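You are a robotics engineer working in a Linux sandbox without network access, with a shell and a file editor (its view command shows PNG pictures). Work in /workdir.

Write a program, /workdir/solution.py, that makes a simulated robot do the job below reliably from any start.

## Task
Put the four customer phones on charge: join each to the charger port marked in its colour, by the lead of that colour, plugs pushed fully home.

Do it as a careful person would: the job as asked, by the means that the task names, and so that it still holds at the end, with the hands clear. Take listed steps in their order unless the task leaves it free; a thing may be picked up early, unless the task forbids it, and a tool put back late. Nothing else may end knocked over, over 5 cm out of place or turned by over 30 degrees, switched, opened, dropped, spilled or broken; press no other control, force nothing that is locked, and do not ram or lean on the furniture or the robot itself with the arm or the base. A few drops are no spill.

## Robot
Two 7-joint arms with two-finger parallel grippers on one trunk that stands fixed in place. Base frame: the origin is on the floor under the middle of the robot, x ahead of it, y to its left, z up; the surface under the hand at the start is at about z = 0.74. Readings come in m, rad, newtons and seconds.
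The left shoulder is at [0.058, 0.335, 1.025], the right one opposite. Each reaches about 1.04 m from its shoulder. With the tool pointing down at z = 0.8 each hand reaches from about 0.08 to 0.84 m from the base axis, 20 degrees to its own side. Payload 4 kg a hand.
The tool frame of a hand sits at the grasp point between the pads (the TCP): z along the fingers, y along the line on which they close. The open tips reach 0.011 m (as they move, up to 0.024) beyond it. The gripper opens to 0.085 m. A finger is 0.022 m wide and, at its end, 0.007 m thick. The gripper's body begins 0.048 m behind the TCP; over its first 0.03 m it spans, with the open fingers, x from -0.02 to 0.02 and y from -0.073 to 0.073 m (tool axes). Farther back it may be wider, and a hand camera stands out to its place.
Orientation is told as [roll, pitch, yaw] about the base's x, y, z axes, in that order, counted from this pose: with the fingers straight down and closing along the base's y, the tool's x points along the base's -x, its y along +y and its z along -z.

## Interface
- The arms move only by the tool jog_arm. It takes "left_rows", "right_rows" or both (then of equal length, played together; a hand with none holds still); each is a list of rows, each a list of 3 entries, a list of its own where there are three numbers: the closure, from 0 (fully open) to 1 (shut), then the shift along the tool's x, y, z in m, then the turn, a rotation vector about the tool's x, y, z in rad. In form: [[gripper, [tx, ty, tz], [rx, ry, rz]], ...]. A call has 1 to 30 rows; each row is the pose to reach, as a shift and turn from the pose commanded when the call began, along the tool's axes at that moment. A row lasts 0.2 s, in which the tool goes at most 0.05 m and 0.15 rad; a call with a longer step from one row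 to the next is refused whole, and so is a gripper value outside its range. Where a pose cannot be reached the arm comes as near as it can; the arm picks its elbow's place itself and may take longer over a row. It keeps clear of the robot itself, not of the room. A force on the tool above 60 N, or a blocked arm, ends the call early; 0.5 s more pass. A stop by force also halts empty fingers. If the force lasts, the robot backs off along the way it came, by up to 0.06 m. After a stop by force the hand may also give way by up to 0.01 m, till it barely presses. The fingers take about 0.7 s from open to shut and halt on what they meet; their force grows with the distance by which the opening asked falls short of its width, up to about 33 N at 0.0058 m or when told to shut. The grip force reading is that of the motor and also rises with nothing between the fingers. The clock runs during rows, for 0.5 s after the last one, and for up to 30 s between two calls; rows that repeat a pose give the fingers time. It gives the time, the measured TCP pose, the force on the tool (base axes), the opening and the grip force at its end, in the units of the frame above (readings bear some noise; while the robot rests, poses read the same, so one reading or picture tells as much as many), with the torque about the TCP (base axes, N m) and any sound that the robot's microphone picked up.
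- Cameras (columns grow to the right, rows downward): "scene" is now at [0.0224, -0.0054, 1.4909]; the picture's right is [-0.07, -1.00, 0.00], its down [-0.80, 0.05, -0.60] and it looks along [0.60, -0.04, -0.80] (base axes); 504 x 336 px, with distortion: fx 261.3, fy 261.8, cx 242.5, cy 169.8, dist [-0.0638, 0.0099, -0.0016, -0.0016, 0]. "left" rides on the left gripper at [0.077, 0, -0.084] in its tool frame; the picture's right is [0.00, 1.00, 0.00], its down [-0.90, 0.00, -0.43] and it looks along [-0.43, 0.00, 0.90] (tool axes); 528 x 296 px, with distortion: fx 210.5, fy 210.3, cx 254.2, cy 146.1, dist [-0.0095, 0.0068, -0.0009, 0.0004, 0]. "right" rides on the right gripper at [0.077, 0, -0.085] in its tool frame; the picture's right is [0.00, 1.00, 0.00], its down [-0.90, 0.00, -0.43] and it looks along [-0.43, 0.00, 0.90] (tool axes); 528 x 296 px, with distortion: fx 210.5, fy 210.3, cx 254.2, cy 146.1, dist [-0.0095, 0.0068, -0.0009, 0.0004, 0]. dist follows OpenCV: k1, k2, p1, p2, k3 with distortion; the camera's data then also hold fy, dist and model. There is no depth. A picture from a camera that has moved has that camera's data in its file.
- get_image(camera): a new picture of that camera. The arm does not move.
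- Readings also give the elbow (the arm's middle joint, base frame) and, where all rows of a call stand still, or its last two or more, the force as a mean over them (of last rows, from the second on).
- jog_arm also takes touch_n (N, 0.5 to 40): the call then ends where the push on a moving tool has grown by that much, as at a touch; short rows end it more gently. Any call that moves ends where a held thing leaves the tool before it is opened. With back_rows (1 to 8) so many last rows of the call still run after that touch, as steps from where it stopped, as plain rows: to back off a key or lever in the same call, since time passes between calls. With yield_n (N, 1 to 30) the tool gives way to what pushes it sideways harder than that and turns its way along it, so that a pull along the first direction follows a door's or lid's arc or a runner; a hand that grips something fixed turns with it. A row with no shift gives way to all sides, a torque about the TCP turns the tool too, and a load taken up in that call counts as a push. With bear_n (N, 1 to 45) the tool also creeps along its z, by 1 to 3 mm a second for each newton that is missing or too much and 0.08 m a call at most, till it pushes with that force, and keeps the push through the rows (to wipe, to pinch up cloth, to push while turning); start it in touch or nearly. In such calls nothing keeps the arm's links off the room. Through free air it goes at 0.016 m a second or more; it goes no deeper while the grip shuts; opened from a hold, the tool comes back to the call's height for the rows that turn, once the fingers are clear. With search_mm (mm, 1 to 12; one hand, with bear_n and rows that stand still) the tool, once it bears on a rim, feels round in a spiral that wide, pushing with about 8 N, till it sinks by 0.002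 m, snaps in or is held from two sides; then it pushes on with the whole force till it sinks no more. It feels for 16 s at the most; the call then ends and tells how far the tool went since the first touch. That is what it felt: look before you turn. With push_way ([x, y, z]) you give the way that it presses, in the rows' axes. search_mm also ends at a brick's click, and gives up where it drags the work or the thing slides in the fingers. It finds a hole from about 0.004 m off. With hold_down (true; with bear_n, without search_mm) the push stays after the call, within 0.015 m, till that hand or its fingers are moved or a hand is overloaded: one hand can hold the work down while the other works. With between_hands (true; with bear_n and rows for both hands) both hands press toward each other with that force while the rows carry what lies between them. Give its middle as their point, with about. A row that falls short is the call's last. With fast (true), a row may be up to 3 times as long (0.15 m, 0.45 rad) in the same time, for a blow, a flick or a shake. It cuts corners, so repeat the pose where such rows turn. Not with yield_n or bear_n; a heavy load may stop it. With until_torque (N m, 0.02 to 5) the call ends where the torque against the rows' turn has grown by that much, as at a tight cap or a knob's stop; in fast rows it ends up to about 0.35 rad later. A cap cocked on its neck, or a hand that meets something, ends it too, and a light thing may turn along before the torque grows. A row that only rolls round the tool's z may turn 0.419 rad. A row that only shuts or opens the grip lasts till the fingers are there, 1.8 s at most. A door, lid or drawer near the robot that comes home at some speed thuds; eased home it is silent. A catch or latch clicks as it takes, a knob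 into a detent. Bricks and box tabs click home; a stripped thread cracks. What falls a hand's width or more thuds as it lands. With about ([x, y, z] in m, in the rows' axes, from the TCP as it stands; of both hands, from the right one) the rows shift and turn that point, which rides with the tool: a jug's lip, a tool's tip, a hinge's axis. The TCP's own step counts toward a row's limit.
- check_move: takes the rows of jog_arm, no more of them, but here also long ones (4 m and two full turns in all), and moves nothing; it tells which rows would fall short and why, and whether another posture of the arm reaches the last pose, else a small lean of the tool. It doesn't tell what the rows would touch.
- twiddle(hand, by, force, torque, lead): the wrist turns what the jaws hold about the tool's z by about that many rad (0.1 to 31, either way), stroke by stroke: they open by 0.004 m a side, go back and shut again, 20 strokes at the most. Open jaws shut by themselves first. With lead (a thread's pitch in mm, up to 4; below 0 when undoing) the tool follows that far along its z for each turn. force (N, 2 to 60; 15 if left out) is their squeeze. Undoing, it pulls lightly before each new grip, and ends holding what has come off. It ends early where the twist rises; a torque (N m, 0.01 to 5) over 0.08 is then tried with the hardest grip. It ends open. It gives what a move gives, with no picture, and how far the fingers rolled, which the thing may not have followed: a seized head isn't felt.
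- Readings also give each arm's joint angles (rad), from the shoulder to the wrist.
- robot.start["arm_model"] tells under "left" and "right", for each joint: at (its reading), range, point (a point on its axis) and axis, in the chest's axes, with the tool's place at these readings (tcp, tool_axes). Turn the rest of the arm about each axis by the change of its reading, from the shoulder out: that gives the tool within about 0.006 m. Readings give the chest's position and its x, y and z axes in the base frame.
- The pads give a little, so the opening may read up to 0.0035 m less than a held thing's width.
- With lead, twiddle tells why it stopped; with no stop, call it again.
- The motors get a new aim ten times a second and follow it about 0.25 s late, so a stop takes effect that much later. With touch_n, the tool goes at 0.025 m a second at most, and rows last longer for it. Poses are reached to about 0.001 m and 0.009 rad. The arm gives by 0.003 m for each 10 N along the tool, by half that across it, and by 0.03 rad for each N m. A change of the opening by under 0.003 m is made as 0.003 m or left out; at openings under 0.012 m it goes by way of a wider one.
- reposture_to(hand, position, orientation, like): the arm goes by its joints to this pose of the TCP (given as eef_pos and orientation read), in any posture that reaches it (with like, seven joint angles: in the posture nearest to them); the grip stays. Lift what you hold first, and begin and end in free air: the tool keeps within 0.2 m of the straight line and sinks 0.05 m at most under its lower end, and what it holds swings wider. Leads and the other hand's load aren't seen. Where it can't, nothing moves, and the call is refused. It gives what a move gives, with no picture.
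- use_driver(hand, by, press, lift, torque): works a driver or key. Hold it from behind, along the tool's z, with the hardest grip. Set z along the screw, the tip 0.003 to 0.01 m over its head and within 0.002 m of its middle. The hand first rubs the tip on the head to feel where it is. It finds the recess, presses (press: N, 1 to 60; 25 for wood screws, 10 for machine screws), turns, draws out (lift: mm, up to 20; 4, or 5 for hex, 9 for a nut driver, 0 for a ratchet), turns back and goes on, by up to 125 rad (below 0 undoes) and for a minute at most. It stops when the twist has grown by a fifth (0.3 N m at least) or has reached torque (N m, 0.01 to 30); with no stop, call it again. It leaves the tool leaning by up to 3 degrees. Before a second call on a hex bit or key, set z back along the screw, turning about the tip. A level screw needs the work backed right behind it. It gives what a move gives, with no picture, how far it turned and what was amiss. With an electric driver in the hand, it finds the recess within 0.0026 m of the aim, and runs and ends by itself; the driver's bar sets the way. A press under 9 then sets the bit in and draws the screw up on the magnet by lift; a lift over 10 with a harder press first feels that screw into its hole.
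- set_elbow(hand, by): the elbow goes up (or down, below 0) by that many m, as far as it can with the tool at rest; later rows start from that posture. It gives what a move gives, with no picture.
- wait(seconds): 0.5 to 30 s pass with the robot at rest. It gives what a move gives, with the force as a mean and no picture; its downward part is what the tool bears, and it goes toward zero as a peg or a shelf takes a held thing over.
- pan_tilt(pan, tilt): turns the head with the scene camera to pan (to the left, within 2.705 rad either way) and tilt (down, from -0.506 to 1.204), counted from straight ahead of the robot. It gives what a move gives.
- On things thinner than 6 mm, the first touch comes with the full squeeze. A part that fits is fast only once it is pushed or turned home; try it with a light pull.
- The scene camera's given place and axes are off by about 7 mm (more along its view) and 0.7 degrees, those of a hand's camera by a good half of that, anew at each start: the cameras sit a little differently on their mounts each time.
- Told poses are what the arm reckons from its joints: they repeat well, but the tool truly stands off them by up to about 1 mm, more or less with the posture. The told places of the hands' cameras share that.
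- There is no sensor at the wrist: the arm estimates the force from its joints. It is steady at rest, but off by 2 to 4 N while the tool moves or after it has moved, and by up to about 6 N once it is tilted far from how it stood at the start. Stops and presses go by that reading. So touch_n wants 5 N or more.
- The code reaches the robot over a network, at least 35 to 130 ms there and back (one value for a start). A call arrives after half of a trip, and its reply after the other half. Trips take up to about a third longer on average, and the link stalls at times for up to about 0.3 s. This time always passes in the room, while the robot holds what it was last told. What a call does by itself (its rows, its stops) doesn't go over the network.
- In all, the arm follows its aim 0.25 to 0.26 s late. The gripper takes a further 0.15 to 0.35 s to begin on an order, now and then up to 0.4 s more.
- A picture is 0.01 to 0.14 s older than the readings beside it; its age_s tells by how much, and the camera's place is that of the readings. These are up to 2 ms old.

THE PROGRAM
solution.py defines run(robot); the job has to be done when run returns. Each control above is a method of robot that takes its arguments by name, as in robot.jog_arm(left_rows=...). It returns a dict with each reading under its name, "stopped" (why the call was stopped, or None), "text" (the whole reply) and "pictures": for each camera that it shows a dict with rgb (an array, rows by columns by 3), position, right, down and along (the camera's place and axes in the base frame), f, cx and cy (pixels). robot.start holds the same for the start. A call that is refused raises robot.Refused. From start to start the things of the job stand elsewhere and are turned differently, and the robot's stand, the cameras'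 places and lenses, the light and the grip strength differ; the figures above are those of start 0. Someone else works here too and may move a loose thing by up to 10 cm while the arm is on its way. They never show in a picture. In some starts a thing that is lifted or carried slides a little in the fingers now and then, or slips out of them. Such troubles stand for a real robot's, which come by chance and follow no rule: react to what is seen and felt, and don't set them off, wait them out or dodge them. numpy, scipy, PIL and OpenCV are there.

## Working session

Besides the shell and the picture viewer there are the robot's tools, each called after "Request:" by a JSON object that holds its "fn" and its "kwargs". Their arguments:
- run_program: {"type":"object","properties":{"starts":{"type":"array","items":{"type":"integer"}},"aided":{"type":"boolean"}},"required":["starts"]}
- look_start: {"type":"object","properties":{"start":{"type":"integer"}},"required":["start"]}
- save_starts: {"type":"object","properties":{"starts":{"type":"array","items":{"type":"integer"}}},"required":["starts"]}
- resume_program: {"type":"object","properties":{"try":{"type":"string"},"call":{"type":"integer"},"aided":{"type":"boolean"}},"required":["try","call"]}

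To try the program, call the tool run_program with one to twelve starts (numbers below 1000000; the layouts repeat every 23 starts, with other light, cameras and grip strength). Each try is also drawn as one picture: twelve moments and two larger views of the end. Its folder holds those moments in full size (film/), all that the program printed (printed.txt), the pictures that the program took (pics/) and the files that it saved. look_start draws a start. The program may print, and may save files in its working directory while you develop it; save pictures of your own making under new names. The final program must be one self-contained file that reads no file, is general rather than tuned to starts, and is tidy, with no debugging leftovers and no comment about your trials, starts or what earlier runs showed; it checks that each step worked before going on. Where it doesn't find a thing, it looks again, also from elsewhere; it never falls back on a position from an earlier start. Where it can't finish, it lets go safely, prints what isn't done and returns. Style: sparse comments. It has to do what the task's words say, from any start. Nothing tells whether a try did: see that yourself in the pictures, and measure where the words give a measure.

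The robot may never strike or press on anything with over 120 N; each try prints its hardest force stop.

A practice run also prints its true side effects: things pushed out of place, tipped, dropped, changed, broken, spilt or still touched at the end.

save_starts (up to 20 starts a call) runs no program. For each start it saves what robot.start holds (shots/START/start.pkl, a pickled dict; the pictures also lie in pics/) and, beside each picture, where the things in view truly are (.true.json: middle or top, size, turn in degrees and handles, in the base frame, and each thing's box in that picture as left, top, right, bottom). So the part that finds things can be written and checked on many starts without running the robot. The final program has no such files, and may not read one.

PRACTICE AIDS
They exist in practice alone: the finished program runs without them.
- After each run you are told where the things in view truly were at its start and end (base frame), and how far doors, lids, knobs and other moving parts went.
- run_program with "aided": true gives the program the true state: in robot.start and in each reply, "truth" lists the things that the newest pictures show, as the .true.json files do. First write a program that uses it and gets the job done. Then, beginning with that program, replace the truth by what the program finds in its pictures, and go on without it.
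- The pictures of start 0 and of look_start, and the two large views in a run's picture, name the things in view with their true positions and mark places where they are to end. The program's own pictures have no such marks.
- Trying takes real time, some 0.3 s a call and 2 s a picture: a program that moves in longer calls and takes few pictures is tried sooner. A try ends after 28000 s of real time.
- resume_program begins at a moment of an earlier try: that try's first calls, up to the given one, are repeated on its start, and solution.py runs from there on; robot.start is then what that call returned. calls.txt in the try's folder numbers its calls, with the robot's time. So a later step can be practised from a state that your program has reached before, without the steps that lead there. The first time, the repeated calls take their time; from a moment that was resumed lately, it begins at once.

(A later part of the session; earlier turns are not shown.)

```bash
cd /workdir; wc -l src/*.py; cat src/a_head.py src/d_hand.py
```

```text
   71 src/a_head.py
  196 src/b_view.py
  269 src/c_plug.py
  135 src/d_hand.py
  465 src/e_job.py
   89 src/z_dev.py
 1225 total
"""Puts four phones on charge: each lead goes from the charger port of its colour to its phone."""
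import itertools
from collections import Counter, namedtuple
from contextlib import suppress

import cv2
import numpy as np
from scipy import ndimage
from scipy.optimize import least_squares
from scipy.spatial.transform import Rotation

# hue (degrees) and saturation under white light
COLOURS = {'red': (3, 0.73), 'yellow': (48, 0.80), 'green': (132, 0.58), 'blue': (220, 0.68)}
ENDS = ('charger', 'phone')

Shape = namedtuple('Shape', 'length width height nose')
SHAPES = {'wide': Shape(0.026, 0.016, 0.008, 0.009),
          'small': Shape(0.022, 0.0124, 0.0065, 0.006),
          'pin': Shape(0.024, 0.009, 0.009, 0.014),
          'cable': Shape(0.028, 0.003, 0.003, 0)}

TABLE_Z = 0.74
CAMERA_IN_TOOL = np.array([0.077, 0.0, -0.084])
FINGER_REACH = 0.0233
FULL_GAP = 0.085
LEAN = -0.35  # the fingers' forward lean at a plug, which lets each hand reach across
GRIP_SETBACK = 0.014  # from a plug's shoulder back to the middle of the fingertips
HOVER = 0.055
HANGING_HEIGHT = 0.375
POSTURE = [-1.1, 0.6, -1.5, 2.1, 0.8, 1.0, 2.4]  # joint angles of a parked arm with its elbow out
STEPS_PER_LEAD = 14
AIMS = 0.001 * np.array([(0, 0), (0, -1), (0, 0), (0, 1), (1, 0), (-1, 0)])  # offsets aside and up, try by try
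UP = np.array([0.0, 0.0, 1.0])


def other_end(key):
    return key[0], ENDS[key[1] == ENDS[0]]


def others(colour):
    return [other for other in COLOURS if other != colour]


def both_ends(colour):
    return [(colour, end) for end in ENDS]


def unit(v):
    return np.asarray(v, float) / np.linalg.norm(v)


def ahead(yaw):
    return np.array([np.cos(yaw), np.sin(yaw), 0.0])


def leftward(yaw):
    return np.array([-np.sin(yaw), np.cos(yaw), 0.0])


def wrap(angle):
    return (angle + np.pi) % (2 * np.pi) - np.pi


def turned(roll=0.0, pitch=0.0, yaw=0.0):
    return Rotation.from_euler('xyz', [roll, pitch, yaw]).as_matrix()


def tool_axes(roll=0.0, pitch=0.0, yaw=0.0):
    return turned(roll, pitch, yaw) @ np.diag([-1.0, 1.0, -1.0])


class Trouble(Exception):
    """A step did not go as planned."""


class Rig:
    """The robot, its newest readings and its two hands."""

    def __init__(self, robot):
        self.robot, self.reading = robot, robot.start
        self.sounds = []
        self.hands = [Hand(self, 'left', 1), Hand(self, 'right', -1)]

    def jog(self, rows, **options):
        longest = max(len(own) for own in rows.values())
        rows = {hand.side + '_rows': own + own[-1:] * (longest - len(own)) for hand, own in rows.items()}
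        return self.call(self.robot.jog_arm, **rows, **options)

    def call(self, control, **arguments):
        try:
            self.reading = control(**arguments)
        except self.robot.Refused as refusal:
            return f'refused: {refusal}'
        self.sounds += [line for line in self.reading['text'].splitlines() if line.startswith('heard')]
        return self.reading['stopped']

    def heard(self, sound):
        return sum(line.count(sound) for line in self.sounds)

    def move(self, goals, speed=0.22, **options):
        """Takes hands to their (place, angles) together, easing in and out. Tells why it stopped, if it did."""
        starts = {hand: np.r_[hand.place, hand.angles] for hand in goals}
        ways = {hand: np.r_[goal] - starts[hand] for hand, goal in goals.items()}
        count = int(max(max(np.linalg.norm(way[:3]) / (0.2 * speed), np.abs(way[3:]).sum() / 0.13)
                        for way in ways.values()) * 1.34) + 1
        pace = np.clip(np.minimum(np.arange(count) + 0.5, count - 0.5 - np.arange(count)) * 4 / count, 0, 1)
        shares = [*np.cumsum(pace) / pace.sum(), 1]
        for first in range(0, len(shares), 26):
            stopped = self.jog({hand: [hand.row(*np.split(starts[hand] + share * way, 2))
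                                       for share in shares[first:first + 26]] for hand, way in ways.items()}, **options)
            if stopped:
                return stopped


class Hand:
    def __init__(self, rig, side, sign):
        self.rig, self.side, self.sign = rig, side, sign
        self.opening, self.mount, self.table_z, self.ports = FULL_GAP, np.zeros(6), TABLE_Z, {}

    place = property(lambda self: np.array(self.rig.reading[self.side + '_eef_pos'], float))
    angles = property(lambda self: np.array(self.rig.reading[self.side + '_orientation'], float))
    axes = property(lambda self: tool_axes(*self.angles))
    force = property(lambda self: np.array(self.rig.reading[self.side + '_ft_force'], float))
    gap = property(lambda self: self.rig.reading[self.side + '_finger_gap'])

    def row(self, place, angles):
        turn = Rotation.from_matrix(self.axes.T @ tool_axes(*angles)).as_rotvec()
        return [1 - self.opening / FULL_GAP, ((place - self.place) @ self.axes).tolist(), turn.tolist()]

    def still(self, count=1):
        return [[1 - self.opening / FULL_GAP, [0, 0, 0], [0, 0, 0]]] * count

    def reaches(self, *poses):
        reply = self.rig.robot.check_move(**{self.side + '_rows': [self.row(*pose) for pose in poses]})
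        return 'short' not in reply['text']

    def move(self, place, angles=None, speed=0.22, within=None):
        angles = self.angles if angles is None else angles
        for _ in range(3):
            stopped = self.rig.move({self: (place, angles)}, speed)
            if stopped:
                raise Trouble(f'the {self.side} hand was stopped: {stopped}')
            if within is None or np.linalg.norm(self.place - place) < within:
                return

    def straighten(self):
        """Brings the arm into the posture in which it reaches farthest, with the hand where it is."""
        if np.abs(np.subtract(self.rig.reading[self.side + '_joint angles'], POSTURE)).max() > 1.2:
            self.rig.call(self.rig.robot.reposture_to, hand=self.side, position=self.place.tolist(),
                          orientation=self.angles.tolist(), like=POSTURE)

    def feel(self, place, force=8):
        """Goes gently toward a place and tells whether something stopped the hand."""
        return bool(self.rig.move({self: (place, self.angles)}, 0.015, touch_n=force))

    def shift(self, by):
        """Moves the hand's aim, which under load lies ahead of the hand."""
        return self.rig.jog({self: [[1 - self.opening / FULL_GAP, (by @ self.axes).tolist(), [0, 0, 0]]] * 2})

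    def push(self, way, travel, force, sound):
        """Pushes in short steps at a steady height, giving way sideways. Tells whether the sound came in time."""
        start, rest, before = self.place, self.force, self.rig.heard(sound)
        aim, load, side = start, np.zeros(3), np.cross(UP, way)
        self.trace = []
        while (self.rig.heard(sound) == before and -load @ way < force
               and (self.place - start) @ way < travel and (aim - start) @ way < travel + 0.035):
            step = (0.003 * way + np.clip((start - self.place)[2], -0.0012, 0.0012) * UP
                    + np.clip(0.00025 * load @ side, -0.001, 0.001) * (-load @ way > 5) * side)
            aim = aim + step
            if self.shift(step):
                break
            load = self.force - rest
            self.trace.append((self.place - start, load))
        else:
            self.shift(self.place - aim)
        return self.rig.heard(sound) > before

    def open(self, gap):
        self.opening = gap
        self.rig.jog({self: self.still()})

    def withdraw(self):
        self.move(self.place - 0.05 * self.axes[:, 2], speed=0.1)
        self.move(np.array([*self.place[:2], self.table_z + 0.17]))
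        self.opening = FULL_GAP

    def look(self):
        return View(self.rig.robot.get_image(camera=self.side)['pictures'][self.side], self.mount)

    def aimed(self, camera, angles):
        """The pose that puts this hand's camera at a place."""
        return camera - tool_axes(*angles) @ CAMERA_IN_TOOL, angles

    def over(self, point, pitch, yaw, clearance=0.0008):
        """The pose with the fingertips just off the table, on both sides of a point."""
        place = point + FINGER_REACH * np.sin(pitch) * ahead(yaw)
        place[2] = self.table_z + clearance + FINGER_REACH * np.cos(pitch) + 0.0123 * abs(np.sin(pitch))
        return place, np.array([0, pitch, yaw])

    def at_plug(self, plug, lean):
        """The pose that grips a plug, turned the way that this arm's wrist goes farthest."""
        yaw = wrap(plug.yaw - 1.5 * self.sign) + 1.5 * self.sign
        place, angles = self.over(plug.point(plug.shape.length / 2 - GRIP_SETBACK), lean + plug.pose[4], yaw)
        return place + max(0, plug.place[2] - plug.tall / 2 - self.table_z) * UP, angles
```

```bash
cd /workdir; cat src/e_job.py
```

```text
class Grasp:
    """How a plug sits in a hand. A firm grasp is one that can push it home."""

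    def __init__(self, plug, place, angles, firm=True):
        self.plug, self.pitch, self.firm = plug, plug.pose[4] - angles[1], firm
        self.offset = (plug.place - place) @ tool_axes(*angles) * [1, 0, 1]
        self.lean, self.height = angles[1], place[2]

    def plug_at(self, place, angles):
        return Plug(self.plug.colour, self.plug.kind,
                    [*place + tool_axes(*angles) @ self.offset, self.plug.pose[3], angles[1] + self.pitch, angles[2]])

    def pose_for(self, nose, yaw):
        """The hand's pose that holds the plug level with the tip of its nose at a place."""
        angles = np.array([0, -self.pitch, yaw])
        body = nose - (self.plug.shape.length / 2 + self.plug.shape.nose) * ahead(yaw)
        return body - tool_axes(*angles) @ self.offset, angles


class Job:
    def __init__(self, robot):
        self.rig = Rig(robot)
        self.hands = self.rig.hands
        self.station, self.table, self.last_held, self.kinds, self.plugs = None, None, None, {}, {}
        self.seated, self.bends = set(), {}
        self.steps, self.moves, self.restarts, self.misses, self.pushes = (Counter() for _ in range(5))

    # ---- finding things

    def park(self):
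        goals = {hand: ([0.45, 0.37 * hand.sign, 0.97], [0, LEAN, 0]) for hand in self.hands}
        if any(np.linalg.norm(hand.place - place) > 0.02 for hand, (place, _) in goals.items()):
            self.rig.move(goals)
            self.dev('park')
            for hand in self.hands:
                hand.straighten()

    def find_ports_roughly(self):
        self.park()
        for x, y, z, pitch in ((0.58, 0, 0.94, -0.3), (0.55, 0.1, 0.96, -0.4), (0.55, -0.1, 0.96, -0.4),
                               (0.5, 0, 1.0, -0.2), (0.64, 0, 0.98, -0.5)):
            self.rig.move({hand: ([x, y + 0.14 * hand.sign, z], [0, pitch, 0]) for hand in self.hands})
            views = [hand.look() for hand in self.hands]
            rows = [marks for marks in map(find_marks, views) if marks]
            if not rows:
                continue
            marks, guesses = rows[0], {}
            middle, yaw = np.mean(list(marks.values()), 0), facing(marks.values())
            for colour in COLOURS:
                guesses[colour, 'charger'] = marks[colour] - 0.012 * ahead(yaw) - 0.011 * UP
                length, edge = max((find_phone(view, colour, middle, yaw) for view in views), key=lambda f: f[0])
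                if length:
                    guesses[colour, 'phone'] = edge - 0.006 * ahead(yaw)
            if len(guesses) == 8:
                return guesses
        raise Trouble('the charger and the four phones were not found')

    def measure_ports(self, hand, guesses):
        """Looks at the ports from many sides, which also shows how the hand's camera really sits."""
        self.park()
        station, views = Station(guesses), []
        for shift in (0, 0.025, -0.025):
            for back, side, height, pitch, yaw in ((0.11, 0.11, 0.105, -0.7, 0), (0.1, 0.1, 0.11, -0.65, -0.5),
                                                   (0.13, 0.03, 0.09, -0.9, 0), (0.11, -0.1, 0.105, -0.7, 0),
                                                   (0.1, -0.04, 0.11, -0.65, 0.45), (0.11, 0, 0.105, -0.7, 0),
                                                   (0.1, 0.05, 0.135, -0.4, 0)):
                camera = station.middle + station.axes @ [-back, side * hand.sign + shift, height]
                hand.move(*hand.aimed(camera, [0, pitch, station.yaw + yaw * hand.sign]), within=0.002)
                views.append(hand.look())
            tips = [hand.place + hand.axes @ [0.0079, side * hand.gap / 2, 0.0115] for side in (1, -1)]
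            result = calibrate(views, guesses, station.yaw, tips)
            if result and len(result[1]) == 8 and result[3] < 1:
                hand.mount, hand.ports, widths, _ = result
                for colour in COLOURS:
                    self.kinds[colour, 'charger'] = 'wide'
                    self.kinds[colour, 'phone'] = 'small' if widths[colour, 'phone'] > 0.008 else 'pin'
                return
        raise Trouble('the ports could not be made out')

    def survey(self, shift=(0, 0, 0)):
        """Maps the table and finds the loose plugs on it."""
        views = []
        for back, side in ((0.095, 0.17), (0.225, 0.125)):
            goals = {hand: hand.aimed(self.station.middle + [-back, side * hand.sign, 0.26] + shift, [0, -0.05, 0])
                     for hand in self.hands}
            self.rig.move(goals)
            self.rig.move(goals)
            views += [hand.look() for hand in self.hands]
        self.park()
        self.table, self.plugs = TableMap(views, self.station, np.mean([hand.table_z for hand in self.hands])), {}
        for colour in COLOURS:
            taken = [self.at_home(key).place for key in both_ends(colour) if key in self.seated]
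            plugs = self.table.plugs(colour, [self.kinds[key] for key in self.loose_ends(colour)], taken)
            self.plugs.update((plug.key, plug) for plug in plugs)
            if len(plugs) == 2 and colour not in self.bends:
                wide, other = (self.plugs[key] for key in both_ends(colour))
                self.bends[colour] = np.sign((other.place - wide.place) @ leftward(wide.yaw))
        self.dev('survey')

    def feel_table(self, hand):
        self.park()
        spots = self.station.spots(np.arange(0.05, 0.18, 0.01), np.arange(0, 0.22, 0.01) * hand.sign).reshape(-1, 3)
        place, angles = hand.over(spots[np.argmax(self.table.at(self.table.freedom(COLOURS), spots))], LEAN, 0, 0)
        hand.opening = 0.02
        hand.move(place + 0.06 * UP, angles)
        hand.move(place + 0.012 * UP, angles, 0.1)
        if not hand.feel(place - 0.012 * UP, 6):
            raise Trouble('the table was not felt')
        hand.table_z += hand.place[2] - place[2]
        hand.withdraw()

    def set_up(self):
        guesses = self.find_ports_roughly()
        for hand in self.hands:
            self.measure_ports(hand, guesses)
            guesses = hand.ports
        self.station = Station(guesses)
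        self.survey()
        for hand in self.hands:
            self.feel_table(hand)
        self.dev('ready')

    def at_home(self, key, hand=None):
        kind, yaw = self.kinds[key], self.station.yaw
        return Plug(key[0], kind, [*(hand or self.hands[0]).ports[key] - SHAPES[kind].length / 2 * ahead(yaw), 0, 0, yaw])

    def in_port(self, key):
        return self.at_home(key).showing(self.table.views) > 0.6

    def loose_ends(self, colour):
        return [key for key in both_ends(colour) if key not in self.seated]

    # ---- choosing places

    def natural_side(self, key):
        """The side of its partner, 1 for left, on which a plug comes to lie by the lead's own bend."""
        return self.bends.get(key[0], -1) * (1 if key[1] == 'phone' else -1)

    def free_spot(self, key, obstacles):
        """An open place for a plug whose partner is in its port, and how open it is."""
        spots = self.station.spots(np.arange(0, 0.065, 0.005) + (0.075, 0.135, 0.105)[self.restarts[key[0]] % 3],
                                   self.station.left[other_end(key)] + np.arange(-0.16, 0.161, 0.005))
        x, y, _ = self.station.local(spots)
        side, freedom = y - self.station.left[other_end(key)], self.table.freedom(obstacles)
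        room = np.minimum(self.table.at(freedom, spots), self.table.at(freedom, spots - 0.025 * ahead(self.station.yaw)) + 0.01)
        worth = (np.minimum(room, 0.035) - 0.4 * np.maximum(0, 0.07 - np.abs(side)) - 0.08 * np.abs(side) + 0.05 * x
                 - 0.03 * (self.natural_side(key) * side < 0) - 0.3 * np.maximum(0, np.abs(y) - 0.22))
        best = np.unravel_index(np.argmax(worth), worth.shape)
        return spots[best], worth[best]

    def free_lane(self, plug):
        """Places for a plug and its partner where their whole lead lies in the open and in no other's way."""
        middles = self.station.spots(np.arange(0.075, 0.156, 0.01), np.arange(-0.23, 0.231, 0.005))
        spots = {key: middles + 0.025 * self.natural_side(key) * self.station.axes[:, 1] for key in both_ends(plug.colour)}
        freedom = self.table.freedom(others(plug.colour))
        room = np.min([self.table.at(freedom, middles + self.station.axes @ [forward, left, 0])
                       for forward in (0.015, -0.01, -0.035, -0.06) for left in (-0.025, -0.008, 0.008, 0.025)], 0)
        worth = (3 * np.minimum(room, 0.02) + np.minimum(room, 0.035) + 0.05 * self.station.local(middles)[0]
                 - 0.04 * np.linalg.norm(spots[plug.key] - plug.place, axis=2))
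        for colour in set(self.due_leads()) - {plug.colour}:
            worth += 0.5 * np.clip(self.station.clearance(colour, spots[plug.colour, 'charger']), 0, 0.055)
        best = np.unravel_index(np.argmax(worth), worth.shape)
        return spots[plug.key][best], spots[other_end(plug.key)][best]

    # ---- handling plugs

    def plan(self, plug, goal):
        """A hand and a lean to take a plug with, and whether that hand can also put it into its port."""
        port, yaw, fallback = self.hands[0].ports[plug.key], self.station.yaw, None
        hands = sorted(self.hands, key=lambda hand: -hand.sign * (plug.place[1] + goal[1]))
        for lean, hand in itertools.product((LEAN, LEAN - 0.2), hands):
            place, angles = hand.at_plug(plug, lean)
            if hand.reaches((place + HOVER * UP, angles), (place, angles)):
                fallback = fallback or (hand, lean, False)
                if hand.reaches(Grasp(plug, place, angles).pose_for(port + 0.03 * ahead(yaw), yaw)):
                    return hand, lean, True
        for lean, hand in itertools.product((0, -LEAN), hands):
            place, angles = hand.at_plug(plug, lean)
            if not fallback and hand.reaches((place + HOVER * UP, angles), (place, angles)):
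                fallback = hand, lean, False
        if not fallback:
            raise Trouble(f'the {plug.name} is out of reach')
        return fallback

    def approach(self, hand, plug, lean, refit):
        """Brings the open fingers to just above a plug, and returns the plug as they see it there."""
        hand.opening = max(plug.shape.width + 0.008, 0.017)
        aside = self.table.way_in(plug)
        low = plug.tall + 0.003 if aside.any() else 0.02
        self.dev('approach', hand, plug, aside)
        for offset, height, speed in ((aside, 0.11, 0.22), (aside, HOVER, 0.12), (0, low, 0.1)):
            place, angles = hand.at_plug(plug, lean)
            if height == low and aside.any():
                hand.move(place + aside + low * UP, angles, 0.06)
            hand.move(place + offset + height * UP, angles, speed, within=0.002)
            if refit:
                plug = plug.lying([hand.look()], hand.table_z)
                if plug.misfit > 0.25:
                    raise Trouble(f'the {plug.name} is not where it was')
        return plug

    def grip(self, hand, plug, lean):
        place, angles = hand.at_plug(plug, lean)
        hand.move(place + 0.011 * UP, angles, 0.06, within=0.0008)
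        hand.feel(place)
        for _ in range(2):
            hand.open(0)
            if abs(hand.gap - plug.shape.width) < 0.0012 or abs(hand.gap - plug.shape.height) < 0.0012:
                plug = Plug(plug.colour, plug.kind, [*plug.place, np.pi / 2 * (hand.gap < plug.shape.width - 0.003), *plug.pose[4:]])
                grasp = Grasp(plug, hand.place, hand.angles, hand.place[2] < place[2] + 0.0015 and not plug.on_edge)
                self.dev('gripped', hand, grasp)
                self.last_held = plug.key
                return grasp
            hand.open(plug.shape.width + 0.008)
            hand.move(place + 0.003 * UP, angles, 0.03)
        raise Trouble(f'the {plug.name} could not be gripped')

    def lift(self, hand, grasp):
        """Lifts the held plug a little, and puts it back if another lead is caught between the fingers."""
        start = hand.place
        hand.move(start + 0.065 * UP, speed=0.08)
        view = hand.look()
        self.dev('lifted', hand, grasp, view)
        if grasp.plug_at(hand.place, hand.angles).crossed(view):
            hand.move(start + 0.002 * UP, speed=0.06)
            raise Trouble(f'another lead is caught over the {grasp.plug.name}')

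    def pick(self, plug, goal):
        hand, lean, direct = self.plan(plug, goal)
        plug = self.approach(hand, plug, lean, True)
        self.dev('hover', hand, plug)
        grasp = self.grip(hand, plug, lean)
        grasp.firm &= direct
        self.lift(hand, grasp)
        self.misses[plug.key] = 0
        return hand, grasp

    def unplug(self, key):
        yaw = self.station.yaw
        hand, lean, _ = self.plan(self.at_home(key), self.hands[0].ports[key])
        grasp = self.grip(hand, self.approach(hand, self.at_home(key, hand), lean, False), lean)
        if not hand.push(-ahead(yaw), 0.008, 32, 'pop') and key in self.seated:
            raise Trouble(f'the {grasp.plug.name} did not come out')
        self.seated.discard(key)
        self.rig.sounds.clear()
        hand.move(*grasp.pose_for(hand.ports[key] - 0.03 * ahead(yaw), yaw), 0.05)
        self.lift(hand, grasp)
        return hand, grasp

    def hang_and_lower(self, hand, spot, goal):
        """Lifts the whole lead clear of the others and lowers its free end on to a spot, on the way to a goal."""
        yaw = self.station.yaw
        above = spot + 0.015 * ahead(yaw) + 0.02 * np.sign((goal - spot) @ leftward(yaw)) * leftward(yaw)
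        nose_up, top = np.array([0, LEAN - 0.7, yaw]), hand.table_z + HANGING_HEIGHT
        self.dev('lay', hand, spot)
        hand.move(np.array([np.clip(hand.place[0], above[0] - 0.02, above[0] + 0.02), hand.place[1], top]), nose_up, 0.15)
        hand.move(np.array([*above[:2], top]), nose_up, 0.1)
        hand.move(np.array([*above[:2], top - HANGING_HEIGHT / 2]), nose_up, 0.09)

    def set_down(self, hand, grasp, spot):
        """Lays the held plug flat and pointing ahead, to be taken anew."""
        goal, angles = hand.over(spot, grasp.lean, self.station.yaw)
        goal[2] = max(goal[2], min(grasp.height, goal[2] + 0.004)) + 0.001
        self.dev('set_down', hand, spot)
        hand.move(np.array([*hand.place[:2], max(hand.place[2], goal[2] + 0.07)]), speed=0.1)
        hand.move(goal + 0.07 * UP, angles, 0.1)
        if grasp.plug.on_edge:
            hand.move(goal + 0.015 * UP, angles + [0.75 * (-1) ** self.steps[grasp.plug.colour], 0, 0], 0.1)
        else:
            hand.move(goal + 0.015 * UP, angles, 0.1)
            hand.feel(goal)
        hand.open(grasp.plug.shape.width + 0.012)
        hand.withdraw()

    def insert(self, hand, grasp):
        """Pushes the held plug home and lets go. Otherwise it stays in the hand, clear of the port."""
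        plug, yaw = grasp.plug, self.station.yaw
        port, way = hand.ports[plug.key], ahead(yaw)
        hand.move(*grasp.pose_for(port - 0.04 * way + 0.035 * UP, yaw), 0.1)
        for _ in range(2):
            hand.move(*grasp.pose_for(port - 0.04 * way, yaw), 0.1)
            if hand.gap < plug.shape.width - 0.003:
                raise Trouble(f'the {plug.name} has slipped out of the fingers')
            front, back = grasp.plug_at(hand.place, hand.angles).ends(hand.look())
            self.dev('staged', hand, grasp, front, back)
            if not -0.0024 < front < 0.0019 or front - back > 0.0005:
                print(f'the {plug.name} has shifted in the fingers')
                return False
            aside, up = AIMS[self.pushes[plug.key] % len(AIMS)]
            self.pushes[plug.key] += 1
            place, angles = grasp.pose_for(port - 0.005 * way + aside * leftward(yaw) + up * UP, yaw)
            hand.move(place, angles, 0.06, within=0.0005)
            if np.linalg.norm(hand.place - place) > 0.002:
                break
            home = hand.push(way, plug.shape.nose + 0.009, 32, 'snap')
            self.dev('pushed', hand, grasp, home)
            if home:
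                self.seated.add(plug.key)
                hand.open(plug.shape.width + 0.01)
                hand.withdraw()
                return True
            hand.move(hand.place - (plug.shape.nose + 0.008) * way, speed=0.03)
        hand.move(*grasp.pose_for(port - 0.04 * way, yaw), 0.1)
        return False

    def lay_down(self, hand, grasp):
        """Lays the whole lead of the held plug in a free lane."""
        spot, partner = self.free_lane(grasp.plug)
        self.hang_and_lower(hand, partner, spot)
        self.set_down(hand, grasp, spot)

    def shake_out(self, colour):
        """Takes a lead by its cable, lets both plugs hang free and draws it out in a free lane."""
        cable = self.table.cable(colour)
        if not cable:
            raise Trouble(f'the {colour} lead cannot be got at')
        spot, way = np.mean(self.free_lane(cable), 0), ahead(self.station.yaw)
        hand, lean, _ = self.plan(cable, spot)
        self.grip(hand, self.approach(hand, cable, lean, False), lean)
        crosswise = np.array([0, 0, self.station.yaw + hand.sign * np.pi / 2])
        self.dev('lay', hand, spot)
        hand.move(hand.place + 0.28 * UP, speed=0.1)
        for back, height in ((0, 0.28), (0, 0.15), (0.1, 0.025)):
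            hand.move(spot - back * way + height * UP, crosswise, 0.1)
        hand.open(0.02)
        hand.withdraw()

    def deliver(self, hand, grasp):
        """Puts the held plug into its port, or else where it can be taken better."""
        key, partner = grasp.plug.key, other_end(grasp.plug.key)
        if partner in self.seated:
            if not (grasp.firm and self.insert(hand, grasp)):
                self.set_down(hand, grasp, self.free_spot(key, others(key[0]))[0])
        elif grasp.firm and key[1] == 'charger':
            spot, _ = self.free_spot(partner, others(key[0]))
            self.hang_and_lower(hand, spot, hand.ports[key])
            if not self.insert(hand, grasp):
                self.set_down(hand, grasp, spot + 0.055 * self.natural_side(key) * self.station.axes[:, 1])
        else:
            self.lay_down(hand, grasp)

    def let_go(self):
        """Frees the hands after a mishap, first bringing down what they still hold."""
        for hand in self.hands:
            if hand.opening == 0 and hand.gap > 0.002 and hand.place[2] > hand.table_z + 0.1:
                hand.feel(np.array([*hand.place[:2], hand.table_z + 0.04]))
            if hand.opening < FULL_GAP:
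                hand.open(0.028)
                with suppress(Trouble):
                    hand.withdraw()
                hand.opening = FULL_GAP

    # ---- choosing what to do

    def due_leads(self):
        """The unfinished leads that will hang over no charger port which is still to be filled."""
        left = [colour for colour in COLOURS if self.loose_ends(colour) and self.steps[colour] < STEPS_PER_LEAD]
        return [colour for colour in left if not set(self.station.overhung(colour)) & set(left)] or left

    def movable(self, colour):
        return len(self.loose_ends(colour)) == 2 and self.moves[colour] < 3 and self.easier_end(colour) is not None

    def topmost(self, colour):
        for other in others(colour):
            if self.movable(other) and self.table.lies_on(other, colour):
                return other
        return colour

    def in_the_way(self, colour):
        """The loose leads that lie on this one, or where it will be laid or will hang."""
        if len(self.loose_ends(colour)) < 2:
            return []
        movable = [other for other in others(colour) if self.movable(other)]
        spot, _ = self.free_spot((colour, 'phone'), set(others(colour)) - set(movable))
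        cramped = self.free_spot((colour, 'phone'), others(colour))[1] < 0.017
        return [other for other in movable
                if self.table.lies_on(other, colour)
                or cramped and self.table.at(self.table.freedom([other]), spot) < 0.03
                or (other, 'charger') in self.plugs
                and self.station.clearance(colour, self.plugs[other, 'charger'].place) < 0.03]

    def easier_end(self, colour):
        """The plug to take a lead by: the wide one, unless it is hard to get at."""
        return min((self.plugs[key] for key in both_ends(colour) if key in self.plugs), default=None,
                   key=lambda plug: self.table.crowding(plug) + 0.2 * self.misses[plug.key] + 0.15 * (plug.kind != 'wide'))

    def move_aside(self, colour):
        plug = self.easier_end(self.topmost(colour))
        self.moves[plug.colour] += 1
        self.misses[plug.key] += 1
        self.lay_down(*self.pick(plug, self.free_lane(plug)[0]))

    def begin_again(self, colour):
        """Lays out anew a lead whose next plug cannot be taken."""
        loose = self.loose_ends(colour)
        self.restarts[colour] += 1
        for key in loose:
            self.misses[key] = 0
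        if len(loose) == 2:
            self.shake_out(colour)
        else:
            self.deliver(*self.unplug(other_end(loose[0])))

    def step(self):
        due = self.due_leads()
        blockers = {colour: self.in_the_way(colour) for colour in due}
        colour = min(due, key=lambda c: (len(self.loose_ends(c)), len(set(blockers[c]) & set(due)), len(blockers[c]),
                                         -self.free_spot((c, 'phone'), others(c))[1]))
        self.steps[colour] += 1
        loose, plug = self.loose_ends(colour), self.easier_end(colour)
        self.dev('choose', colour, blockers, plug)
        half_in = [key for key in loose if key not in self.plugs and self.in_port(key)]
        finished = [other for other in COLOURS if not self.loose_ends(other)]
        caught = plug and len(loose) == 1 and self.restarts[colour] < 2 and self.table.runs_under(plug, finished)
        if half_in:
            self.deliver(*self.unplug(half_in[0]))
        elif blockers[colour]:
            self.move_aside(blockers[colour][0])
        elif caught or sum(self.misses[key] for key in loose) >= 2:
            self.begin_again(colour)
        elif plug:
            self.misses[plug.key] += 1
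            self.deliver(*self.pick(plug, self.hands[0].ports[plug.key]))
        else:
            self.misses[loose[0]] += 1
            raise Trouble(f'no loose plug of the {colour} lead is in sight')

    def work(self):
        self.set_up()
        shifts = itertools.cycle([(-0.02, 0.04, 0.02), (0.02, -0.04, -0.02), (0, 0, 0)])
        self.survey()
        while self.due_leads():
            try:
                self.step()
                self.survey()
            except Trouble as trouble:
                print(trouble)
                self.let_go()
                self.survey(next(shifts))
            if self.rig.heard('pop'):
                print('a plug was pulled loose')
                self.rig.sounds.clear()
                self.seated = {key for key in self.seated if self.in_port(key) and key != other_end(self.last_held)}
                self.survey()

    def report(self):
        undone = [key for colour in COLOURS for key in both_ends(colour) if key not in self.seated or not self.in_port(key)]
        for colour, end in undone:
            print(f'not done: the {colour} lead is not known to be home in the {end}')
        if not undone:
            print('all four phones are on charge')


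def run(robot):
    job = Job(robot)
    try:
        job.work()
    except Trouble as trouble:
        print(trouble)
        job.let_go()
        job.park()
    job.report()
    job.dev('end')
```

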